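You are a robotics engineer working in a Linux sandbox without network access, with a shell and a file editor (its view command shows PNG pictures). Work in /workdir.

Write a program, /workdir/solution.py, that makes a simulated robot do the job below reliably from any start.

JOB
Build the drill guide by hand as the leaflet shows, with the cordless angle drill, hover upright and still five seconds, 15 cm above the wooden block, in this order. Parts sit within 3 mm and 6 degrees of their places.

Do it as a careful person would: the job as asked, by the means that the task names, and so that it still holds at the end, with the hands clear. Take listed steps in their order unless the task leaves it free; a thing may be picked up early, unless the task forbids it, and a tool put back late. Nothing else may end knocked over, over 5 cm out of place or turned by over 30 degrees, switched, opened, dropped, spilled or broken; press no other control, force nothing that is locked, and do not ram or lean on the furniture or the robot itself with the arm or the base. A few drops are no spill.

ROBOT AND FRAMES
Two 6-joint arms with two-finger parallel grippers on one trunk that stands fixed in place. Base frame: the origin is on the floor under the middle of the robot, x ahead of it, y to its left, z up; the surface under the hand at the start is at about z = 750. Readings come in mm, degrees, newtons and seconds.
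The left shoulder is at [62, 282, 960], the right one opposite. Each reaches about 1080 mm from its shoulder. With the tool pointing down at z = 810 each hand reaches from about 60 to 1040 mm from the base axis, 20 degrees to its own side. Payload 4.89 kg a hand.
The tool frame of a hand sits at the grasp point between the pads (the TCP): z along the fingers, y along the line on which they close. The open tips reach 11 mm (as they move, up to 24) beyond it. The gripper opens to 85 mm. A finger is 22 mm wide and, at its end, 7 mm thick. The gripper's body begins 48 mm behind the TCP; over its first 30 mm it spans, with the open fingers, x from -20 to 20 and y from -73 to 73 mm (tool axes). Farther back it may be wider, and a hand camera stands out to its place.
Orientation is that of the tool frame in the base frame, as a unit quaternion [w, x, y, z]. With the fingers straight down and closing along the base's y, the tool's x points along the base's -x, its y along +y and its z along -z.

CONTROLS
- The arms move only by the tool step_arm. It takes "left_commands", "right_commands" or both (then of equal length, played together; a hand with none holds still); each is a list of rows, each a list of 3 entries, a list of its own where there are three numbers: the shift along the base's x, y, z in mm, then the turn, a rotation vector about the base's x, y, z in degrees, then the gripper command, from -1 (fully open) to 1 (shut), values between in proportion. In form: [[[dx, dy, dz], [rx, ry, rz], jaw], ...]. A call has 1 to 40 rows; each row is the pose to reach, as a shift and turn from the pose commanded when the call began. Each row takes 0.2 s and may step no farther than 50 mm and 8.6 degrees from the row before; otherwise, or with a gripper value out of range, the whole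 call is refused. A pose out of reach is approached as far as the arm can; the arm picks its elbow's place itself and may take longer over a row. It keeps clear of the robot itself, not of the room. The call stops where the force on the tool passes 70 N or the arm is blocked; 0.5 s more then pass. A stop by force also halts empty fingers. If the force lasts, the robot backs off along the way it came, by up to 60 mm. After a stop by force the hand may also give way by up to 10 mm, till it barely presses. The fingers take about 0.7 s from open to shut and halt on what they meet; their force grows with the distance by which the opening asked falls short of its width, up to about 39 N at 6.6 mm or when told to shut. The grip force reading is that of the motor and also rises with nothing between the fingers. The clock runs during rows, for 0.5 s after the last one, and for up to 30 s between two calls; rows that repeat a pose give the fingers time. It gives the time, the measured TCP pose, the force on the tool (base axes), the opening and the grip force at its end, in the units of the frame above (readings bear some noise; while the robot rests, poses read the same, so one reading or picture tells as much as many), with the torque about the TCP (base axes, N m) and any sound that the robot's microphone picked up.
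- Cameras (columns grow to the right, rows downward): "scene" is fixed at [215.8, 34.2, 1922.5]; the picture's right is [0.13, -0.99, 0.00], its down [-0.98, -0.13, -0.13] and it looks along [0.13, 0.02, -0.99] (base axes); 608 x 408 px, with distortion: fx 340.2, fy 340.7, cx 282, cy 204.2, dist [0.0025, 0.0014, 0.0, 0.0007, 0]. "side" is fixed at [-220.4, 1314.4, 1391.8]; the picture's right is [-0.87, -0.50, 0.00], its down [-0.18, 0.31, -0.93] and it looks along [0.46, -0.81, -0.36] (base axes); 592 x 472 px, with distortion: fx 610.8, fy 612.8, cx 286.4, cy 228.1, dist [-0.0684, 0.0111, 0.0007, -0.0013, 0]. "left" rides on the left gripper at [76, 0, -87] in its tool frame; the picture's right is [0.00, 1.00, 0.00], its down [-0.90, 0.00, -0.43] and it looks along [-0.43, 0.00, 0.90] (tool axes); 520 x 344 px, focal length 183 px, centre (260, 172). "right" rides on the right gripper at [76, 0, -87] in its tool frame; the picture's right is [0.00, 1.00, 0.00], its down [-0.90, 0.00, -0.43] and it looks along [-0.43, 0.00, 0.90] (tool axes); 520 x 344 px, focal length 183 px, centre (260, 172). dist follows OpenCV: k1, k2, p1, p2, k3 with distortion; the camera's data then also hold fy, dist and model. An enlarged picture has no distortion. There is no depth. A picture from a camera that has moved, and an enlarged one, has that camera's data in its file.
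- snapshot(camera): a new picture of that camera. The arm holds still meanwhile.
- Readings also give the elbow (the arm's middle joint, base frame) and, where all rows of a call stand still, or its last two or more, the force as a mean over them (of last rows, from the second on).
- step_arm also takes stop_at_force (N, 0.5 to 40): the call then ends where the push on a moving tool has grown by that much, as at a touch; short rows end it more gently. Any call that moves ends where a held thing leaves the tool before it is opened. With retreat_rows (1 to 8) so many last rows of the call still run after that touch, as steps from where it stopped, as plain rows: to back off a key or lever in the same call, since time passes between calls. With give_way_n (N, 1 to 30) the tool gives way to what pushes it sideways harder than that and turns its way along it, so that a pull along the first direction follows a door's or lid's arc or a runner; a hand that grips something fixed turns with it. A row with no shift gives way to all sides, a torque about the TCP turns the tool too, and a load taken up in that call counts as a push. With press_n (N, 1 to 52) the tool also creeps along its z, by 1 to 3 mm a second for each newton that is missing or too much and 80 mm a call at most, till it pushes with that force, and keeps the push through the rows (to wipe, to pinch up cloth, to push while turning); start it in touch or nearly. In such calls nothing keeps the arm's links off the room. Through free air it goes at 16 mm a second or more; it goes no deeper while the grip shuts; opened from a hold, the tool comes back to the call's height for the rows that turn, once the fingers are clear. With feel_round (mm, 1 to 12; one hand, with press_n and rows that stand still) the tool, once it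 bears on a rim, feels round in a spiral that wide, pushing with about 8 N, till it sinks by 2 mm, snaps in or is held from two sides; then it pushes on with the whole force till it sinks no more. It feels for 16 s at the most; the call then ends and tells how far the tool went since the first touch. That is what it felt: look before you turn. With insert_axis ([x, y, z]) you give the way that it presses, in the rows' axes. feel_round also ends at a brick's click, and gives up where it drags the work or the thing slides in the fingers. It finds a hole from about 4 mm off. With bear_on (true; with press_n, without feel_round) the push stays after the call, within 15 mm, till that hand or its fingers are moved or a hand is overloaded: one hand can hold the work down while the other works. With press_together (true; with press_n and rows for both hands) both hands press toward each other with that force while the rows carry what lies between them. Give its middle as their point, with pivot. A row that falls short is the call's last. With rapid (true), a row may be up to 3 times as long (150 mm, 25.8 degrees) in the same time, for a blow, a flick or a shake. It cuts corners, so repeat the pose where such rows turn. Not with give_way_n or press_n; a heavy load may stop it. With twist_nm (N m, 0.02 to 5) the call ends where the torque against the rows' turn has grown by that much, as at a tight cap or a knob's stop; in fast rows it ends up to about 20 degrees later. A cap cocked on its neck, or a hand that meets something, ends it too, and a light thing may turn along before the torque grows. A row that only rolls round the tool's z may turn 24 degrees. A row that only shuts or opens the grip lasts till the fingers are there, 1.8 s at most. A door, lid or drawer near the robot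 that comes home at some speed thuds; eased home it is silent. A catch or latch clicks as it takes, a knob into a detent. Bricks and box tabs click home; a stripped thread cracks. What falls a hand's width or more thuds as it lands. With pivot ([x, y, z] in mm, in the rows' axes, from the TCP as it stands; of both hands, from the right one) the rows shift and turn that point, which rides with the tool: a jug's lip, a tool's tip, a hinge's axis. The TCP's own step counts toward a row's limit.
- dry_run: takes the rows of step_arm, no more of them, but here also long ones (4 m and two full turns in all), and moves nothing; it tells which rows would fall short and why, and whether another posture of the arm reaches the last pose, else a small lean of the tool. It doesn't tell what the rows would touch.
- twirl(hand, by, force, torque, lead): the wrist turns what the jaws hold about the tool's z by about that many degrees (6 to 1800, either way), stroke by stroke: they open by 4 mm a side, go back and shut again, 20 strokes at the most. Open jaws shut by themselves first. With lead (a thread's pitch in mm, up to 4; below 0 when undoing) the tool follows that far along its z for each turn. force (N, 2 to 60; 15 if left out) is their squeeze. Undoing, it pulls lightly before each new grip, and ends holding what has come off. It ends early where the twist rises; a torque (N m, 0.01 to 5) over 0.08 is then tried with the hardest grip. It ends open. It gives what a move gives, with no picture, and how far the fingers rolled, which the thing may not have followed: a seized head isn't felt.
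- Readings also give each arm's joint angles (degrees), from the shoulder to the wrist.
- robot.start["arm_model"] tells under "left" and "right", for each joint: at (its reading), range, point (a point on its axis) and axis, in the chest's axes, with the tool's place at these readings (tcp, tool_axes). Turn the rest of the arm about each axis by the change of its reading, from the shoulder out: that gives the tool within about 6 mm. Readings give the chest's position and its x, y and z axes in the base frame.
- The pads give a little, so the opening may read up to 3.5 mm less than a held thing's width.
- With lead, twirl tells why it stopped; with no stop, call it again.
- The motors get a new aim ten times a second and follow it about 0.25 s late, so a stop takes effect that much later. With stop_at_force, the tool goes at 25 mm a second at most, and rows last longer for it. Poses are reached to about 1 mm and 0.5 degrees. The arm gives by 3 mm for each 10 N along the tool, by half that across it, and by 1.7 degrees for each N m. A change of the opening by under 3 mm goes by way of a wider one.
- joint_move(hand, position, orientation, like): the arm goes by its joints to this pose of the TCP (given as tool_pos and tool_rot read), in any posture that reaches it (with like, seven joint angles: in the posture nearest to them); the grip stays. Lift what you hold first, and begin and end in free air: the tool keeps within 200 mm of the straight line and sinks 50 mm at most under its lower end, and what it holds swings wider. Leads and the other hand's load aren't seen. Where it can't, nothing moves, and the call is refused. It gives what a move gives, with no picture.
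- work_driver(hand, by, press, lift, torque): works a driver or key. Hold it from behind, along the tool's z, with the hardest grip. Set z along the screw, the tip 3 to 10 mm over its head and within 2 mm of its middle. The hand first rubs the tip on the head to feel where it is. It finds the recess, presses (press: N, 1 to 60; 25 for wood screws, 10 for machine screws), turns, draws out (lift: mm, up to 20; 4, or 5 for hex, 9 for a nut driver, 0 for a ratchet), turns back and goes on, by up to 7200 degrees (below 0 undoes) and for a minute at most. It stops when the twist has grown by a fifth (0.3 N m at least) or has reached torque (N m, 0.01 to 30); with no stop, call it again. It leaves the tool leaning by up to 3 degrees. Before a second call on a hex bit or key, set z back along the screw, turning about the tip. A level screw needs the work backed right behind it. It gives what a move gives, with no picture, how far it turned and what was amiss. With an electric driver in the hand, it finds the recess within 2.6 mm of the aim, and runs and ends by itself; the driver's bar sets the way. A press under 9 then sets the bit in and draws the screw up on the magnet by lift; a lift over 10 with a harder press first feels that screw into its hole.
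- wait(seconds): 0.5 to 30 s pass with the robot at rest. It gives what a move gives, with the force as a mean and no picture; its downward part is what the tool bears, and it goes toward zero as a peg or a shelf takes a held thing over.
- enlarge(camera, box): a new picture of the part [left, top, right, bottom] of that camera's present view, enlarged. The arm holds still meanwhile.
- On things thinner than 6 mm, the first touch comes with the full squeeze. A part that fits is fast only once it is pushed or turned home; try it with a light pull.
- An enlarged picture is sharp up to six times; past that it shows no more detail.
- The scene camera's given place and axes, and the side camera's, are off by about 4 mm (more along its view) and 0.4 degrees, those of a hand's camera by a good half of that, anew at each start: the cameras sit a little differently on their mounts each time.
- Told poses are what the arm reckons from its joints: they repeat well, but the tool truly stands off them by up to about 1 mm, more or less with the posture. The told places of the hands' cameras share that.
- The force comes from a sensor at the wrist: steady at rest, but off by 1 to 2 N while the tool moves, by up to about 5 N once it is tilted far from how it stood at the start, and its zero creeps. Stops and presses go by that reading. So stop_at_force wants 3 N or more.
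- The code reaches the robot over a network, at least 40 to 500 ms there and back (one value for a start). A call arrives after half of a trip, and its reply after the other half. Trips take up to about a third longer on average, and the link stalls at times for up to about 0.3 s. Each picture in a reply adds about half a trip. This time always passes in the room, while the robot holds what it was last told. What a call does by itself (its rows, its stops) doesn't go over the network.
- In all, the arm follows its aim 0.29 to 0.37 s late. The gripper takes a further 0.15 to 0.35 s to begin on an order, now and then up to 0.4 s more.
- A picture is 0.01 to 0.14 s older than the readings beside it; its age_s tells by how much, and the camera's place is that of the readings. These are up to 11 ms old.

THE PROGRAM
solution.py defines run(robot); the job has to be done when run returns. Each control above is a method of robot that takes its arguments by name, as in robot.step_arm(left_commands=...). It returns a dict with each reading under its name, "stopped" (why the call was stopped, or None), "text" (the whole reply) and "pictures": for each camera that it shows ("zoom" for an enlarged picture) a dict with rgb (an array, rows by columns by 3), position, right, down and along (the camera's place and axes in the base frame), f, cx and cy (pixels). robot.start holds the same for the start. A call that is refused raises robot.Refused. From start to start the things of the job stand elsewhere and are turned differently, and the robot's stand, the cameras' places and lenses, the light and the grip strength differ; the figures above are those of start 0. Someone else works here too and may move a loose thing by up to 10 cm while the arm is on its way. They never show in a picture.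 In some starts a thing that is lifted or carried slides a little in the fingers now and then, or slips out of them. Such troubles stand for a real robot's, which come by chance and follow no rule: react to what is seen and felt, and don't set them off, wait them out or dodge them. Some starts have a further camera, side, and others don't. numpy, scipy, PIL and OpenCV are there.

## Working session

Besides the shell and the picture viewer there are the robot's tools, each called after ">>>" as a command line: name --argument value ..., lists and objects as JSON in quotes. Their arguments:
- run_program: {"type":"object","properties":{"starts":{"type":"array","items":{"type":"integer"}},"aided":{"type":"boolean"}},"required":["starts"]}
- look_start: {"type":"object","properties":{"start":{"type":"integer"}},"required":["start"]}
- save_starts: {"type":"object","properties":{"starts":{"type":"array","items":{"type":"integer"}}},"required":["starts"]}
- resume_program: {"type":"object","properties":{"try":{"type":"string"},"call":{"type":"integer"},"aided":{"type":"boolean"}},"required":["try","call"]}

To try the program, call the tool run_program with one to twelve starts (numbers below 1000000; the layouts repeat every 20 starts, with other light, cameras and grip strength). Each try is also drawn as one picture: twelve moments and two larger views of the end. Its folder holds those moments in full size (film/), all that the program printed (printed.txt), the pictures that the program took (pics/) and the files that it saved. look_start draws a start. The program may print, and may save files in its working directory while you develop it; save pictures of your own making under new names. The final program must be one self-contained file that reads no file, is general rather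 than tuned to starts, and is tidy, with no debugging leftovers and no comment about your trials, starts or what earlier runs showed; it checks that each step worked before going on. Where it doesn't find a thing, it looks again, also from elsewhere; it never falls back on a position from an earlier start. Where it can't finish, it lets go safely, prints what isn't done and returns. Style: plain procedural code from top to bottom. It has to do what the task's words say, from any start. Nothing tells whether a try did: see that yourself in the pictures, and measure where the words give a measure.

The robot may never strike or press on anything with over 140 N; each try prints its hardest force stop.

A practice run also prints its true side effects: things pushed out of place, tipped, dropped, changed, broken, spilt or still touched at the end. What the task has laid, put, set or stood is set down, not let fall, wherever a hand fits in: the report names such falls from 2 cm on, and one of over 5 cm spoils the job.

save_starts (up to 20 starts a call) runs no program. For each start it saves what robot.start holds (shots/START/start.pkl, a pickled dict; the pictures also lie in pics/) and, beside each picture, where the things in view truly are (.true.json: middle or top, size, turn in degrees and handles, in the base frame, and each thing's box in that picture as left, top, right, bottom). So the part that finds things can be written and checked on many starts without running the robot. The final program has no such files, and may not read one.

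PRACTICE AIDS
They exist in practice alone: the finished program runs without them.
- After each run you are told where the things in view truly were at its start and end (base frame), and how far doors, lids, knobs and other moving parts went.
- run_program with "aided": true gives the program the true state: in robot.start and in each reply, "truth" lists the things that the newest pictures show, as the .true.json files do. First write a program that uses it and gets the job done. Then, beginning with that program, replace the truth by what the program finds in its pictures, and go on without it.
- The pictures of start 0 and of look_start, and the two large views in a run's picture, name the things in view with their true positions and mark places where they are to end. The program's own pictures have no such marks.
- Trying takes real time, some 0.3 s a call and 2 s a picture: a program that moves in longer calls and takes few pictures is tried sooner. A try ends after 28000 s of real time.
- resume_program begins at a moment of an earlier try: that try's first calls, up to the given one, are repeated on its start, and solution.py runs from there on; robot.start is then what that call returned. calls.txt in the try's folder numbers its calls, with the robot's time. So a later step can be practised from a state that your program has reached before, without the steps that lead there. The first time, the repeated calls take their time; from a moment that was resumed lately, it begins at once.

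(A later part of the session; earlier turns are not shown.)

```bash
cd /workdir && cat src/d_shape.py src/e_fit.py
```

```text
# ---------------------------------------------------------------- shapes

def box(x, y, z):
    """A solid between these limits: its pose, its half sizes and whether it is round."""
    limits = np.array([x, y, z], float)
    return pose_of(limits.mean(1)), np.ptp(limits, axis=1) / 2, False


def rod(radius, low, high, at=np.eye(4)):
    return at @ pose_of((0, 0, (low + high) / 2)), np.array([radius, radius, (high - low) / 2]), True


def turned_part(profile, seat, head, lies_at, colour):
    """A post or bushing. Its origin is at its foot; the thick part, which is gripped, runs from seat to head."""
    rods = [rod(r, low, high) for (r, low), (r_next, high) in zip(profile, profile[1:]) if r == r_next]
    return {"profile": profile, "solids": rods, "seat": seat, "head": head, "lies at": lies_at, "colour": colour,
            "spacing": 0.7, "width": 2 * max(r for r, _ in profile), "length": profile[-1][1]}


def bushing(shank, head, bore, colour):
    profile = [(0, 0), (shank - 1.4, 0), (shank, 1.8), (shank, 22), (head, 22), (head, 34.1), (head - 0.95, 35.1),
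               (bore, 35.1), (0, 35.1)]
    return turned_part(profile, 22, 34, 80, colour)


def loft(sections):
    """Points and normals, ring by ring, on a body with rounded sections: height, back, front, half width, squareness."""
    marks = np.r_[0, np.cumsum(np.abs(np.diff(sections[:, :4], axis=0)).max(1))]
    along, angle = np.union1d(marks, np.arange(0.01, marks[-1], 4)), np.linspace(0, 2 * np.pi, 73)
    z, back, front, side, power = (np.interp(along, marks, column)[:, None] for column in sections.T)
    x, y = np.cos(angle), np.sin(angle)
    radius = (np.abs(x) ** power + np.abs(y) ** power) ** (-1 / power)
    points = np.dstack([(front + back + (front - back) * radius * x) / 2, side * radius * y, z + 0 * x])
    return np.dstack([points, unit(np.cross(*np.gradient(points, axis=(1, 0))))])


PITCH = 38.1  # between the holes of the bar
BLOCK_HEIGHT = 89.0
BAR_BODY = [box((-95, 95), (-18, 18), (-7, 7))]
BLOCK_BODY = [box((-195.8, 159.2), (-55.5, 33.5), (-BLOCK_HEIGHT, 0))]  # from the midpoint of its two holes
BOARD_BODY = [box((-125, 125), (-65, 65), (0, 6)), box((-125, 125), (18, 62), (6, 38))]
SHEET_BODY = [box((-318.5, 318.5), (-323.5, 323.5), (-12, 0))]
BATTERY = box((-64, 64), (-37.5, 37.5), (0, 40))
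SPINDLE = pose_of((0, 0, 312), turn((0, 90, 0)))
HANDLE = pose_of((-22, 0, 0))
DRILL_SECTIONS = np.array([
    (-0.1, -55, 55, 28, 25), (0, -63, 63, 36, 25), (2, -65, 65, 38, 25), (10, -65, 65, 38, 25), (40.5, -65, 65, 38, 18),
    (52.7, -62.3, 62.8, 36.2, 8.8), (57, -61.4, 58.3, 35.9, 4.3), (64.7, -62.7, 59.4, 36, 3.8),
    (71.5, -59.5, 48.5, 31.7, 3.8), (77, -54.2, 26.8, 27.5, 3.5), (87.3, -48, 5.8, 21, 3.3), (94, -45.4, 0.8, 18, 2.5),
    (135, -45, 4.2, 19.6, 2.5), (166, -44.3, 0.4, 18, 2.5), (190, -46, 2, 19, 2.5), (214, -51.4, 12.5, 26.3, 2.5),
    (235, -51.3, 7.7, 28.3, 2.4), (267.5, -51.5, 4, 27.7, 2.5), (287, -49.6, 2.7, 25.5, 2), (288, -45, 0, 21, 2.2),
    (317.7, -42, -2, 18.5, 2.6), (328.6, -37.7, -6.8, 14.4, 2.6), (331, -24, -20, 2, 2)])
SHAPES = {
    "post": turned_part([(0, 0), (4.2, 0), (5.6, 1.9), (5.6, 30), (11, 30), (11, 49.2), (10.2, 50), (5, 50), (5, 72.2),
                         (3.7, 74.1), (0, 74.1)], 30, 50, 90, "steel"),
    "black bushing": bushing(8, 12, 5.15, "black"),
    "gold bushing": bushing(5.85, 10, 4.15, "gold"),
    "bar": {"solids": BAR_BODY, "edged": BAR_BODY, "spacing": 2.0, "width": 36.0, "colour": "red",
            "holes": [(i * PITCH, 0, 7, r) for i, r in zip(range(-2, 3), (5.25, 6.1, 8.1, 6.1, 5.25))]},
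    "block": {"solids": BLOCK_BODY, "edged": BLOCK_BODY, "spacing": 5.0,
              "holes": [(-2 * PITCH, 0, -1.3, 6), (2 * PITCH, 0, -1.3, 6)]},
    "board": {"solids": BOARD_BODY + [box((x - 5, x + 5), (-60, -10), (6, 16)) for x in (-57, 57)],
              "edged": BOARD_BODY, "spacing": 4.0,
              "holes": [(i * 50, 40, 38, r) for i, r in zip(range(-2, 3), (6.2, 6.2, 7, 9, 7))]},
    "drill": {"solids": [BATTERY, box((-62, 57), (-35, 35), (40, 76)), box((-50, 12), (-24, 24), (76, 90)),
                         box((-44, 0), (-17, 17), (90, 195)), box((0, 9), (-9, 9), (161, 195)),
                         rod(31, 195, 290, HANDLE), rod(23, 290, 332, HANDLE), rod(14, 0, 35, SPINDLE),
                         rod(6, 35, 108, SPINDLE)],
              "surface": loft(DRILL_SECTIONS), "sections": DRILL_SECTIONS, "seams": (10, 57, 287),
              "edged": [box((45, 105), (-3, 3), (312.2, 312.4))], "spacing": 4.0},
    "sheet": {"solids": SHEET_BODY, "edged": SHEET_BODY, "spacing": 10.0},
}
BLOCK_HOLES = {"solids": [], "holes": SHAPES["block"]["holes"], "spacing": 1.5}


def fingertip(width):
    """How far the fingertips reach beyond the TCP at this opening."""
    return np.sqrt(57.15 ** 2 - (width / 2 - 5.85) ** 2) - 32.85


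def hand_solids(width):
    """The fingers, their linkage, and the body with the camera, as three lists of solids in the tool frame."""
    tip, half = fingertip(width), max(width, 0) / 2
    fingers, links = [], [box((-16, 16), (-40, 40), (-98, -48))]
    for side in (-1, 1):
        fingers += [box((-11, 11), (side * half, side * (half + 7)), (tip - 38, tip)),
                    box((-8, 8), (side * (half + 7), side * (half + 13)), (tip - 38, tip - 5))]
        links += [box((-14, 14), (side * (half + 1), side * (half + 31)), (tip - 62, tip - 38)),
                  box((-19, 19), (side * 20, side * max(66, half + 31)), (-90, tip - 62))]
    body = [rod(38, -200, -98), box((-53, -28), (-22, 22), (-121, -82)), box((64, 101), (-14, 14), (-116, -81)),
            box((38, 64), (-6, 6), (-126, -103))]
    return fingers, links, body


def placed(solids, pose):
    return [(pose @ own, half, is_round) for own, half, is_round in solids]


def distance_to(solids, points):
    """Distance of each point from the nearest solid; below zero inside."""
    flat = points.reshape(-1, 3).T.astype(np.float32)
    nearest = np.full(flat.shape[1], 1e4, np.float32)
    for pose, half, is_round in solids:
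        pose, half = pose.astype(np.float32), half.astype(np.float32)
        x, y, z = np.abs(pose[:3, :3].T @ (flat - pose[:3, 3:]))
        over = np.array([np.sqrt(x * x + y * y) - half[0], z - half[2]] if is_round
                        else [x - half[0], y - half[1], z - half[2]])
        nearest = np.minimum(nearest, np.sqrt((np.maximum(over, 0) ** 2).sum(0)) + np.minimum(over.max(0), 0))
    return nearest.reshape(points.shape[:-1])


def hidden(solids, points, eye):
    """Which points the solids hide from the eye."""
    blocked = np.zeros(np.broadcast_shapes(points.shape, np.shape(eye))[:-1], bool)
    for pose, half, is_round in solids:
        start, way = (points - pose[:3, 3]) @ pose[:3, :3], (eye - points) @ pose[:3, :3] + 1e-9
        first, second = (0.1 - half - start) / way, (half - 0.1 - start) / way
        enter, leave = np.minimum(first, second).max(-1), np.maximum(first, second).min(-1)
        if is_round:
            a, b = (way[..., :2] ** 2).sum(-1), (way[..., :2] * start[..., :2]).sum(-1)
            root = np.sqrt(np.maximum(b * b - a * ((start[..., :2] ** 2).sum(-1) - (half[0] - 0.1) ** 2), 0))
            enter, leave = np.maximum(enter, (-b - root) / a), np.minimum(leave, (-b + root) / a)
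        blocked |= (enter < leave) & (leave > 0) & (enter < 1)
    return blocked


def corners(solids, margin=0.0):
    signs = np.array(list(itertools.product((-1, 1), repeat=3)))
    return np.concatenate([carry(pose, signs * (half + margin)) for pose, half, _ in solids])


def line_samples(a, b, spacing):
    count = max(int(np.linalg.norm(b - a) / spacing), 1)
    share = (np.arange(count)[:, None] + 0.5) / count
    return np.c_[a + share * (b - a), np.tile(unit(b - a), (count, 1))]


def ring_samples(centre, radius, spacing):
    angle = np.linspace(0, 2 * np.pi, max(int(2 * np.pi * radius / spacing), 12), endpoint=False)
    outward = np.c_[np.cos(angle), np.sin(angle), 0 * angle]
    return np.c_[centre + radius * outward, np.cross(UP, outward)]


def box_outline(solid, eye, spacing):
    pose, half, _ = solid
    local, pieces = eye - pose[:3, 3], []
    for along, sign_a, sign_b in itertools.product(range(3), (-1, 1), (-1, 1)):
        a, b = (along + 1) % 3, (along + 2) % 3
        if sign_a * local[a] > half[a] or sign_b * local[b] > half[b]:
            middle = pose[:3, 3] + half * (sign_a * np.eye(3)[a] + sign_b * np.eye(3)[b])
            pieces.append(line_samples(middle - half * np.eye(3)[along], middle + half * np.eye(3)[along], spacing))
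    return pieces


def flanks(radius, low, high, eye, spacing):
    """The two sides of an upright round column, as the eye sees them."""
    x, y = eye[:2] / radius
    angles = np.arctan2(y, x) + np.array([-1, 1]) * np.arccos(min(1 / np.hypot(x, y), 1))
    sides = radius * np.c_[np.cos(angles), np.sin(angles)]
    return [line_samples(np.r_[side, low], np.r_[side, high], spacing) for side in sides if np.hypot(x, y) > 1]


def lathe_outline(profile, eye, spacing):
    """Rims and flanks of a turned part. The profile lists radius and height from the foot to the top."""
    profile, pieces = np.array(profile, float), []
    normals = unit(np.diff(profile, axis=0)[:, ::-1] * (1, -1))
    for i, (radius, height) in enumerate(profile[1:-1]):
        ring = ring_samples(UP * height, radius, spacing)
        sight = eye - ring[:, :3]
        facing = np.c_[(sight[:, :2] * ring[:, :2]).sum(1) / radius, sight[:, 2]] @ normals[i:i + 2].T > 0
        creased = np.abs(normals[i:i + 2, 1]).max() > 0.99
        pieces.append(ring[facing.any(1) & (creased | ~facing.all(1))])
        if normals[i + 1, 0] > 0.99:
            pieces += flanks(radius, height, profile[i + 2, 1], eye, spacing)
    return pieces


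def loft_outline(surface, seams, eye):
    """Where a lofted surface turns away from the eye, and its seams at these heights."""
    facing, pieces = ((eye - surface[..., :3]) * surface[..., 3:]).sum(-1), []
    for grid, front in ((surface, facing), (surface.swapaxes(0, 1), facing.T)):
        turns = front[:-1] * front[1:] < 0
        a, b = front[:-1][turns, None], front[1:][turns, None]
        rim = (grid[1:][turns] * a - grid[:-1][turns] * b) / (a - b)
        pieces.append(np.c_[rim[:, :3], unit(np.cross(rim[:, 3:], eye - rim[:, :3]))])
    seam = surface[np.isin(surface[..., 2], seams) & (facing > 0)]
    return pieces + [np.c_[seam[:, :3], unit(np.cross(UP, seam[:, 3:]))]]


def behind_loft(sections, points, eye):
    """Which points a lofted body hides from the eye."""
    x, y, z = (points + np.geomspace(3, 330, 24)[:, None, None] * unit(eye - points)).T
    back, front, side, power = (np.interp(z, sections[:, 0], column) for column in sections.T[1:])
    inside = np.abs((2 * x - front - back) / (front - back)) ** power + np.abs(y / side) ** power < 0.95
    return (inside & (z > sections[0, 0]) & (z < sections[-1, 0])).any(1)


def outline(shape, pose, view, screens=()):
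    """Points and directions along the edges that a view shows of a shape, in the shape's own frame."""
    eye = carry(np.linalg.inv(pose), view["pose"][:3, 3])
    spacing = max(shape["spacing"], 2.0 * np.linalg.norm(eye) / view["f"])
    pieces = lathe_outline(shape["profile"], eye, spacing) if "profile" in shape else []
    for solid in shape.get("edged", ()):
        pieces += box_outline(solid, eye, spacing)
    for *centre, radius in shape.get("holes", ()):
        pieces.append(ring_samples(np.array(centre), radius, spacing / 3))
    if "sections" in shape:
        samples = np.concatenate(pieces + loft_outline(shape["surface"], shape["seams"], eye))
        samples = samples[~behind_loft(shape["sections"], samples[:, :3], eye)]
    else:
        samples = np.concatenate(pieces)
        samples = samples[~hidden(shape["solids"], samples[:, :3], eye)]
    points = carry(pose, samples[:, :3])
    pixels = project(view, points)
    seen = (pixels > 3).all(1) & (pixels < size_of(view) - 4).all(1)
    seen &= ~hidden([*screens, *view["screens"]], points, view["pose"][:3, 3])
    return samples[seen]


# ---------------------------------------------------------------- fitting shapes to pictures

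def sample(image, pixels):
    flat = pixels.reshape(-1, 2).astype(np.float32)
    padded = np.resize(flat, (-(-len(flat) // 1000), 1000, 2))
    values = cv2.remap(image, padded, None, cv2.INTER_LINEAR)
    return values.reshape(-1, *image.shape[2:])[:len(flat)].reshape(*pixels.shape[:-1], *image.shape[2:])


def channels(view):
    return np.moveaxis(cv2.GaussianBlur(view["rgb"].astype(np.float32), (0, 0), 0.7), -1, 0)


def tones(view):
    """Brightness, redness and yellowness on log scales, so that exposure and colour cast only shift them."""
    if "tones" not in view:
        red, green, blue = np.log(channels(view) + 25)
        view["tones"] = np.dstack([(red + green + blue) / 3, red - green, green - blue])
    return view["tones"]


def edge_field(view):
    """The colour gradient's power and doubled direction in units of the grain, and the light for undoing gamma."""
    if "edges" not in view:
        red, green, blue = channels(view)
        grey = (red + green + blue) / 3
        image = np.dstack([grey, cv2.GaussianBlur(2.5 * np.dstack([red - green, green - blue]), (0, 0), 0.9)])
        dx, dy = cv2.Scharr(image, -1, 1, 0) / 32, cv2.Scharr(image, -1, 0, 1) / 32
        field = np.dstack([(dx * dx + dy * dy).sum(-1), (dx * dx - dy * dy).sum(-1), (2 * dx * dy).sum(-1)])
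        grain = np.float32(3 * np.percentile(field[..., 0], 35) + 0.5)
        view["edges"] = np.dstack([field / grain, (grey + 20) ** 2])
    return view["edges"]


def edge_normals(view, pose, samples):
    """Where outline samples fall in a view, the normals there, and how little each is foreshortened."""
    pixels = project(view, carry(pose, samples[:, :3]))
    along = project(view, carry(pose, samples[:, :3] + 0.1 * samples[:, 3:])) - pixels
    length = np.linalg.norm(along, axis=1)
    return pixels, unit(along)[:, ::-1] * (1, -1), length / length.max()


def doubled(normals):
    return np.c_[normals[:, 0] ** 2 - normals[:, 1] ** 2, 2 * normals[:, 0] * normals[:, 1]]


def nearest_edges(view, pixels, normals, reach):
    """For each point, the offset along its normal to the likeliest edge, and that edge's clarity from 0 to 1."""
    offsets = np.arange(-np.ceil(reach) - 1, np.ceil(reach) + 1.1, 0.5)
    lines = pixels[:, None] + offsets[:, None] * normals[:, None]
    sideways = (normals[:, ::-1] * (1, -1))[:, None]
    field = sum(sample(edge_field(view), lines + step * sideways) for step in (-1.5, 0, 1.5)) / 3
    power = np.maximum((field[..., 1:3] * doubled(normals)[:, None]).sum(-1), 0)
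    clarity = (power / (field[..., 0] + 1e-6)) ** 3 * power / (power + 1)
    power *= field[..., 3]
    before, at, after = power[:, :-2], power[:, 1:-1], power[:, 2:]
    merit = ((at > before) & (at >= after)) * clarity[:, 1:-1] * at ** 0.1 * np.exp(-(offsets[1:-1] / reach) ** 2)
    rows, best = np.arange(len(pixels)), merit.argmax(1)
    before, at, after = before[rows, best], at[rows, best], after[rows, best]
    fine = np.clip(0.25 * (after - before) / np.maximum(2 * at - before - after, 1e-9), -0.5, 0.5)
    return offsets[best + 1] + fine, clarity[rows, best + 1] * (merit[rows, best] > 0)


def nudged(pose, frame, change):
    """The pose after a shift and a turn that are given in another frame."""
    return frame @ pose_of(change[:3], turn(change[3:6])) @ np.linalg.inv(frame) @ pose


def fit(shape, guess, views, give, reach, frame=None, screens=(), slack=0.4):
    """Pull a shape's outline onto the edges in the views. Returns the pose and the share of outline seen.

    give: how far the guess may be off in each shift and turn of frame. reach: how far to look for edges.
    slack: how far each view may be off by itself.
    """
    frame = guess if frame is None else frame
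    spread = np.r_[give, np.full(2 * len(views), slack)]
    state, score = np.zeros(len(spread)), 0.0
    for narrowing in (1, 0.8, 0.6, 0.4, 0.25, 0.15, 0.1, 0, 0):
        pose = nudged(guess, frame, state)
        nearby = np.array([nudged(guess, frame, state[:6] + step) for step in 0.01 * np.eye(6)])
        stiffness, pull, seen, whole = np.diag(spread ** -2.0), -state / spread ** 2, 0.0, 1e-6
        for i, view in enumerate(views):
            samples = outline(shape, pose, view, screens)
            if len(samples) < 8:
                continue
            pixels, normals, weight = edge_normals(view, pose, samples)
            scale = view["f"] / max(carry(np.linalg.inv(view["pose"]) @ pose, samples[:, :3].mean(0))[2], 1)
            window, own = max(narrowing * reach * scale, 1.5, 0.35 * scale), slice(6 + 2 * i, 8 + 2 * i)
            offset, clarity = nearest_edges(view, pixels + scale * state[own], normals, window)
            slope = np.zeros((len(samples), len(state)))
            slope[:, :6] = ((project(view, carry(nearby, samples[:, :3])) - pixels) * normals).sum(-1).T / 0.01 / scale
            slope[:, own] = normals
            trust = weight * clarity / (1 + (offset / (0.7 * window)) ** 2) ** 2
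            sure = 300 / weight.sum() / max(1, (2 * window / scale))
            stiffness += sure * slope.T @ (trust[:, None] * slope)
            pull += sure * slope.T @ (trust * offset / scale)
            seen, whole = seen + (weight * clarity * (np.abs(offset) < 0.8 * window)).sum(), whole + weight.sum()
        state += np.linalg.solve(stiffness, pull)
        score = seen / whole
    return nudged(guess, frame, state), score
```

```bash
cd /workdir && cat src/h_grip.py src/z_dev.py; cat t37.py hov.py lg.sh
```

```text
# ---------------------------------------------------------------- choosing a grip

def grip_pose(tip_place, axes, width):
    return pose_of(np.asarray(tip_place) - fingertip(width) * axes[:, 2], axes)


def turned_part_grips(shape, lying, aboves, pasts):
    """Grips on the thick part: tool pose in the part's frame, width held, gap a side before closing, cost.

    The pads come down to a height above the shoulder, and reach a distance past the axis.
    """
    grips, width, along = [], shape["width"], np.linspace(shape["seat"], shape["head"], 25)
    spins = [flat_pose(0, 0, 0, spin) for spin in range(0, 360, 180 if lying else 15)]
    pitches = range(0, 91, 15) if lying else (0, 15, 30, 45, 65)
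    for sense, pitch, above, past in itertools.product((-1, 1), pitches, aboves, pasts):
        sine, cosine = np.sin(np.radians(pitch)), np.cos(np.radians(pitch))
        tip = (sense * (11 * cosine - past), 0, shape["seat"] + above + 11 * sine)
        tool = grip_pose(tip, turn((0, 180 + sense * pitch, 0)), width)
        on_pad = carry(np.linalg.inv(tool), along[:, None] * UP)
        held = np.ptp(along) * np.mean((np.abs(on_pad[:, 0]) < 11) & (on_pad[:, 2] < fingertip(width)))
        cost = pitch / 30 + 0.3 * max(10 - held, 0) + 0.8 * (above < 0) + 0.15 * (max(pasts) - past)
        if held > 4:
            grips += [(spin @ tool, width, gap, cost + extra) for spin in spins for gap, extra in ((8, 0), (4, 1))]
    return grips


def bar_grips():
    grips = []
    for along, spin, pitch, roll, depth in itertools.product((0, -19, 19, -38, 38), (0, 180), (0, -20, 20),
                                                             (0, -8, 8), (12, 9.5, 7, 5)):
        axes = turn((roll, 0, 0)) @ turn((0, 0, spin)) @ turn((0, 180 + pitch, 0))
        tool = grip_pose((along, 0, 7 - depth), axes, 36)
        cost = abs(along) / 25 + abs(pitch) / 15 + abs(roll) / 6 + (12 - depth) ** 2 / 14
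        grips += [(tool, 36.0, gap, cost + extra) for gap, extra in ((7, 0), (3, 1))]
    return grips


def end_to_end_grips(shape):
    """Grips on a lying part that close along its axis."""
    grips = []
    for spin, pitch, past in itertools.product((-90, 90), range(-45, 46, 15), (2, 3.5, 5, 6.5, 8)):
        leaning = turn((0, 90 - shape["lies at"], 0)) @ turn((0, 0, pitch))
        tip = shape["length"] / 2 * UP + leaning @ (past, pitch / 9, 0)
        tool = grip_pose(tip, leaning @ turn((0, 90, 0)) @ turn((0, 0, spin)), shape["length"])
        grips.append((tool, shape["length"], 5, 4 + abs(pitch) / 30 + (8 - past) / 3))
    return grips


def drill_grips():
    """Grips round the handle, well below the trigger: from behind or from either side."""
    grips = []
    for (spin, width), dip, flip in itertools.product(((0, 37.0), (90, 50.0), (-90, 50.0)), (0, 10, 20, 30), (0, 180)):
        axes = turn((0, 0, spin)) @ turn((0, 90 + dip, 0)) @ turn((0, 0, flip))
        tool = grip_pose(HANDLE[:3, 3] + 123 * UP + 19 * axes[:, 2], axes, width)
        grips.append((tool, width, 16, 0.5 * (spin != 0) + dip / 60))
    return grips


def grips_for(thing, goal):
    """A part that is to stand must be gripped from its head's side; one that is to lie may be gripped any way."""
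    if thing["kind"] in ("drill", "bar"):
        return drill_grips() if thing["kind"] == "drill" else bar_grips()
    shape, lying = SHAPES[thing["kind"]], is_lying(thing["pose"])
    reaches = ((2.5, -3), (6, 7.5, 9)) if lying else ((1,), (9, 5.5)) if is_lying(goal) else ((2.5,), (11, 8, 5.5))
    grips = turned_part_grips(shape, lying, *reaches)
    if is_lying(goal):
        over = pose_of((shape["seat"] + shape["head"]) * UP, turn((180, 0, 0)))
        grips += [(over @ tool, *rest) for tool, *rest in grips] + (end_to_end_grips(shape) if lying else [])
    return grips


def spins_of(kind):
    """The turns about its own axis that leave a thing as good as the same."""
    return [flat_pose(0, 0, 0, spin) for spin in range(0, 360, {"drill": 360, "bar": 180}.get(kind, 15))]


def cost_of_arriving(job, hand, thing, tools, width):
    """The cost of letting go at each of these tool poses, come to from above and left along the fingers."""
    solids, cost = others(job, thing), np.zeros(len(tools))
    for share, back, up, gap in ((1, 0, 0, RELEASE_GAP), (0.3, STAND_OFF, 0, RELEASE_GAP), (0.3, 0, 50, 0)):
        free = np.isfinite(cost)
        poses = pose_of(up * UP) @ tools[free] @ pose_of(-back * UP)
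        cost[free] += share * crowding(job, hand, poses, solids, width + 2 * gap)
    return cost


def short_of_seat(thing, grip):
    """How far above its seat a part must be let go, if the pads reach below its shoulder."""
    shape = SHAPES[thing["kind"]]
    if "seat" not in shape:
        return 0.0
    pads = carry(np.linalg.inv(grip), corners(hand_solids(shape["width"])[0]))
    return max(shape["seat"] + 1.2 - pads[:, 2].min(), 0.0)


def cost_of_taking(job, hand, thing, tools, width, gap):
    """The cost of coming to each of these tool poses along the fingers, closing them there, and lifting."""
    rest = others(job, thing)
    in_the_way = others(job) if thing["kind"] == "drill" else rest
    cost = np.zeros(len(tools))
    for share, back, up, is_open in ((1, 0, 0, True), (0.2, STAND_OFF / 3, 0, True), (0.3, STAND_OFF, 0, True),
                                     (0.2, 0, 0, False), (0.3, 0, 40, False)):
        free = np.isfinite(cost)
        poses = pose_of(up * UP) @ tools[free] @ pose_of(-back * UP)
        cost[free] += share * crowding(job, hand, poses, in_the_way if is_open else rest, width + 2 * gap * is_open)
    return cost


def choose_grip(job, hand, thing, goals):
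    """The best plan by which this hand can take the thing and bring it to one of the goals.

    A goal has a pose, a cost and, if it is a seat in the guide, a slot.
    """
    tools, widths, gaps, cost = (np.array(column) for column in zip(*grips_for(thing, goals[0]["pose"])))
    for width, gap in set(zip(widths, gaps)):
        group = (widths == width) & (gaps == gap)
        cost[group] += cost_of_taking(job, hand, thing, thing["pose"] @ tools[group], width, gap)
        if thing["kind"] == "drill" and job["drill's place"] is not None:
            cost[group] += cost_of_arriving(job, hand, thing, job["drill's place"] @ tools[group], width + gap)
    ends = np.array([goal["pose"] @ spin for goal in goals for spin in spins_of(thing["kind"])])
    best, good_enough, tried = {"cost": np.inf}, np.inf, set()
    for i in np.argsort(cost):
        if cost[i] >= good_enough:
            break
        apart_from_spin = tuple(np.round([*tools[i, 2], np.hypot(*tools[i, :2, 3])], 2))
        if apart_from_spin in tried:
            continue
        tried.add(apart_from_spin)
        short = short_of_seat(thing, np.linalg.inv(tools[i])) if "slot" in goals[0] else 0.0
        arrival = cost_of_arriving(job, hand, thing, pose_of(short * UP) @ ends @ tools[i], widths[i])
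        rest = arrival.reshape(len(goals), -1).min(1) + [goal["cost"] for goal in goals]
        if cost[i] + rest.min() < best["cost"]:
            best = {"thing": thing, "hand": hand, "goal": goals[rest.argmin()], "tool": tools[i], "width": widths[i],
                    "gap": gaps[i], "cost": cost[i] + rest.min()}
            good_enough = cost[i] + 0.3 * arrival.min()
    return best


def places_on_sheet(job):
    places = GROUND[::8, ::8].reshape(-1, 3) + job["sheet"] * UP
    return places[inside_sheet(job, places) > 90]


def stopovers(job, kind):
    """Goals on the open sheet for a part that can't be fitted in one grip: standing, or lying with room at its head."""
    if "profile" not in SHAPES[kind]:
        return []
    solids, places, standing, lying = others(job) + job["fence"], places_on_sheet(job), [], []
    room = np.minimum(distance_to(solids, places), distance_to(solids, places + 240 * UP) / 2)
    for _ in range(3):
        upright, _, *level = stances(SHAPES[kind], places[room.argmax()])
        standing, lying = standing + [upright], lying + level[::4]
        room = np.minimum(room, np.linalg.norm(places - places[room.argmax()], axis=1) / 2)
    lying.sort(key=lambda pose: 60 * pose[:2, 2] @ unit(pose[:2, 3])
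               - min(distance_to(solids, carry(pose, 200 * UP) + 200 * UP), 150))
    return [[{"pose": pose, "cost": cost} for pose in poses]
            for poses, cost in ((standing, 5.0), (lying[:6], 12.0), (lying[6:], 25.0))]


def places_aside(job, drill):
    """Goals at which the drill can stand for a while, far from the loose parts and the guide."""
    busy = np.array([thing["pose"][:3, 3] for thing in job["things"] if thing["kind"] not in ("drill", "board")])
    solids, foot, goals = others(job, drill) + job["fence"], skin([BATTERY], 15), []
    for place, yaw in itertools.product(places_on_sheet(job), (0, -35, 35)):
        pose = flat_pose(*place, yaw_of(drill["pose"]) + yaw)
        if gap_between(pose, drill["pose"])[0] > 150 and distance_to(solids, carry(pose, foot)).min() > 15:
            goals.append({"pose": pose, "cost": 2000 / np.linalg.norm(busy - place, axis=1).min() + abs(yaw) / 100})
    require(goals, "there is no room to set the drill aside")
    return sorted(goals, key=lambda goal: goal["cost"])[:300]


def choose_plan(job, things, goal_lists):
    """Which of these things to take, how, and where to. With no way to do it, only a thing and a hand near it."""
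    best, lowest = {"thing": things[0], "hand": "left" if things[0]["pose"][1, 3] > 0 else "right"}, np.inf
    for goals, thing, hand in itertools.product(goal_lists, things, (job["hand"], other_hand(job["hand"]))):
        extra = ((hand != job["hand"]) + 0.7 * (thing.get("measured by") != hand)
                 + 0.8 * job["failed"].count((thing["kind"], hand)))
        if extra + goals[0]["cost"] < lowest:
            plan = choose_grip(dict(job, alone=True), hand, thing, goals)
            say(job, "   option", thing["kind"], thing["pose"][:3, 3], hand, extra, round(plan["cost"], 2))  #DEV
            if plan["cost"] + extra < lowest:
                best, lowest = plan, plan["cost"] + extra
    return best


def obstacle_to(job, things, goal_lists):
    """The loose part or the drill that must go before one of these things can be gripped, or None."""
    near = [(gap_between(thing["pose"], things[0]["pose"])[0], thing) for thing in job["things"]
            if ("profile" in SHAPES[thing["kind"]] or thing["kind"] == "drill" and job["drill's place"] is None)]
    near = [thing for distance, thing in sorted(near, key=lambda pair: pair[0])
            if distance < 300 and "slot" not in thing and not among(thing, things)]
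    if len(job["failed"]) > 3 and among(the(job, "drill"), near):
        return the(job, "drill")
    for count in range(len(near) + 1):
        rest = [thing for thing in job["things"] if not among(thing, near[:count])]
        if "tool" in choose_plan(dict(job, things=rest), things, goal_lists):
            return near[count - 1] if count else None
    return None


def choose_shove(job, hand, thing):
    """Where shut fingertips begin and end a short push that moves a thing toward open room."""
    body, rest = skin(solids_of(thing), 6), others(job, thing)
    middle = np.r_[body[:, :2].mean(0), body[:, 2].min() + 4]
    headings = yaw_of(the(job, "block")["pose"]) + np.arange(0, 360, 15)
    strokes, cost = [], []
    for way in (turn((0, 0, heading))[:, 0] for heading in headings):
        rear = middle + ((body - middle) @ way).min() * way
        if distance_to(rest, body + 20 * way + 3 * UP).min() < -2:
            continue
        room = min(distance_to(rest, middle + 45 * way + 20 * UP), 60)
        for spin, pitch, aside in itertools.product(headings[::2], (0, -25, 25), (0, -12, 12)):
            tip = rear + aside * np.cross(UP, way) + abs(pitch) / 5 * UP
            tool = grip_pose(tip, turn((0, 0, spin)) @ turn((0, 180 + pitch, 0)), 0)
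            strokes.append([shifted(tool, ahead * way) for ahead in (-19, -4, 11)])
            cost.append(abs(pitch) / 25 + abs(aside) / 12 + 2 * abs(tool[:3, 0] @ way) - room / 10)
    require(strokes, "the %s is hemmed in" % thing["kind"])
    strokes = np.array(strokes)
    for poses, solids in ((strokes[:, 0] @ pose_of(-STAND_OFF * UP), others(job)), (strokes[:, 0], others(job)),
                          (strokes[:, 1], rest), (strokes[:, 2], rest)):
        cost = cost + 0.3 * crowding(job, hand, poses, solids, 0)
    require(np.isfinite(cost.min()), "no hand can get at the " + thing["kind"])
    return strokes[cost.argmin(), ::2]




import pickle, copy, time, resource  #DEV
np.set_printoptions(suppress=True, precision=2, linewidth=200)
PEAK = [0]
def say(job, *a):
    rss = resource.getrusage(0).ru_maxrss // 1000
    if rss > PEAK[0] + 50: PEAK[0] = rss; a = (*a, "RSS", rss)
    job.setdefault("lines", job["now"].setdefault("lines", [])).append("%5.0f #%d " % (job["now"].get("time", 0), len(job["log"]) - 1) + " ".join(str(x) for x in a))
def brief(p):
    if p is None: return "None"
    return "(%.1f %.1f %.1f y%.1f l%.1f)" % (*p[:3, 3], yaw_of(p) if lean_of(p) < 60 else np.degrees(np.arctan2(p[1, 2], p[0, 2])), lean_of(p))
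def delta(tool, pose, grip):
    g = np.linalg.inv(tool) @ pose
    return np.r_[g[:3, 3] - grip[:3, 3], turn_vector(g[:3, :3] @ grip[:3, :3].T)].round(1)
def plain(t):
    return t and {k: v for k, v in t.items() if k != "gripped"}
def log_view(job, view):
    job["log"].append(dict(view, tag=job.get("tag"), things=[plain(t) for t in job["things"]], held=plain(job["held"]), truth=job.get("truth"), sheet=job["sheet"], opening=opening(job, view["hand"])))
def show_truth(job, names):
    if not job["robot"].start.get("truth"): return
    T = {}
    for cam in ("scene", "left", "right"):
        for t in job["robot"].snapshot(camera=cam).get("truth") or []:
            T[(t["name"], tuple(t["centre"]))] = t
    for t in T.values():
        if any(n in t["name"] for n in names) and "leaflet" not in t["name"]: say(job, "      true", t["name"], t["centre"], t.get("yaw"), t.get("tilt"), t.get("foot_top_z"), t.get("now", ""))
def save_log(job):
    open("log.txt", "w").write("\n".join(job["now"].get("lines", [])) + "\n")
    pickle.dump({k: job.get(k) for k in ("log", "lens", "arm", "levels", "plywood", "fence", "fix")}, open("log.pkl", "wb"))
def from_truth(T):
    out = []
    for t in T:
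        n, c = t["name"], np.array(t["centre"], float)
        kind = {"guide post": "post", "black drill bushing": "black bushing", "gold drill bushing": "gold bushing", "guide bar": "bar", "wooden block": "block", "guide parts board": "board", "cordless angle drill": "drill"}.get(n)
        if kind is None: continue
        if kind == "block": p = flat_pose(c[0], c[1], 851, t["yaw"] - 90) @ pose_of((18.3, 11, 0))
        elif kind == "board": p = flat_pose(c[0], c[1], 762, t["yaw"])
        elif kind == "drill": p = flat_pose(c[0], c[1], 762, t["yaw"]) @ pose_of((2.5, 0, 0))
        elif kind == "bar": p = flat_pose(*c, t["yaw"])
        else: p = pose_of(c) @ pose_of((0, 0, -SHAPES[kind]["length"] / 2))
        out.append({"kind": kind, "pose": p, "misses": [], "t": t})
    return out
from dev import *
import dev,sys
dev.DG=eval(sys.argv[1])
def rep(p,t): return 't%d/%.1f e%s y%.0f'%(t['tilt'],lean_of(p),(carry(p,(-2.5,0,194))-t['centre']).round().astype(int).tolist(),(yaw_of(p)-t['yaw']))
for name,W in pickle.load(open('v/drill_views.pkl','rb')):
    out=[]; t0=time.time()
    for i,v in enumerate(W):
        if v['tag']=='held drill':
            if W[i-1]['tag']=='pre drill': drill=dict(v['held'])
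            p=drill_in_hand(drill,v); drill['grip']=np.linalg.inv(v['tool'])@p
            t=[t for t in v['truth'] or [] if t['name']=='cordless angle drill']
            out.append(drill['note']+' '+rep(p,t[0]))
            for k in [k for k in v if k=='edges' or isinstance(k,tuple)]: del v[k]
    print(name[4:],' | '.join(out).replace(', ',',').replace('0.','.'),'%.1fs'%((time.time()-t0)/max(len(out),1)))
g=[v for v in W if v['tag']=='held drill'][0]['held']; ims=[]
for run,ns,t in (('114',(234,236,239,242),dict(centre=[510,163,1194],yaw=-75,tilt=9)),('116',(292,294,297,300),dict(centre=[521,172,1164],yaw=-51,tilt=14))):
    drill=dict(g)
    for n in ns:
        f=f'runs/014_start{run}/pics/{n}_zoom'; pic=json.load(open(f+'.json')); told=camera_pose(pic); tool=told@np.linalg.inv(CAMERA_MOUNT); a,b,_=hand_solids(50)
        v=dict(rgb=cv2.imread(f+'.png')[:,:,::-1],f=pic['f'],centre=np.array([pic['cx'],pic['cy']])-.5,pose=told,tool=tool,screens=placed(a+b,tool))
        p=drill_in_hand(drill,v); drill['grip']=np.linalg.inv(tool)@p; print(run,n,drill['note'],rep(p,t)); ims.append(draw(v,[(SHAPES['drill'],p)]))
tile(ims,cols=4,w=520)
from dev import *
import sys
for f in sorted(sum([glob.glob(f'runs/{r}*/log.pkl') for r in sys.argv[1:]],[])):
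    L=pickle.load(open(f,'rb'))['log']; out=[]
    for i,v in enumerate(L[:-1]):
        if v['tag']=='held drill':
            t=[t for t in v['truth'] or [] if t['name']=='cordless angle drill']; g=the(L[i+1],'drill')['grip']; p=v['tool']@g
            if t: out.append('%d z%d t%d/%.0f e%s'%(i,t[0]['foot_top_z'][0],t[0]['tilt'],lean_of(p),(carry(p,(-2.5,0,194))-t[0]['centre']).round().astype(int).tolist()))
    print(f[5:-8],' | '.join(out).replace(', ',','))
#!/bin/bash
grep -v -e option -e ' true ' -e 'above:' -e ' found ' runs/$1/log.txt | sed -e 's/stopped in row \([0-9]*\) ([a-z]* hand): the force on the tool changed.*tool got/FORCE r\1/' -e 's/  */ /g' -e 's/\[ /[/g' -e 's/ \]/]/g' -e 's/ y-\?0.0 l0.0//g' -e 's/ bushing//g' | cut -c1-190
```

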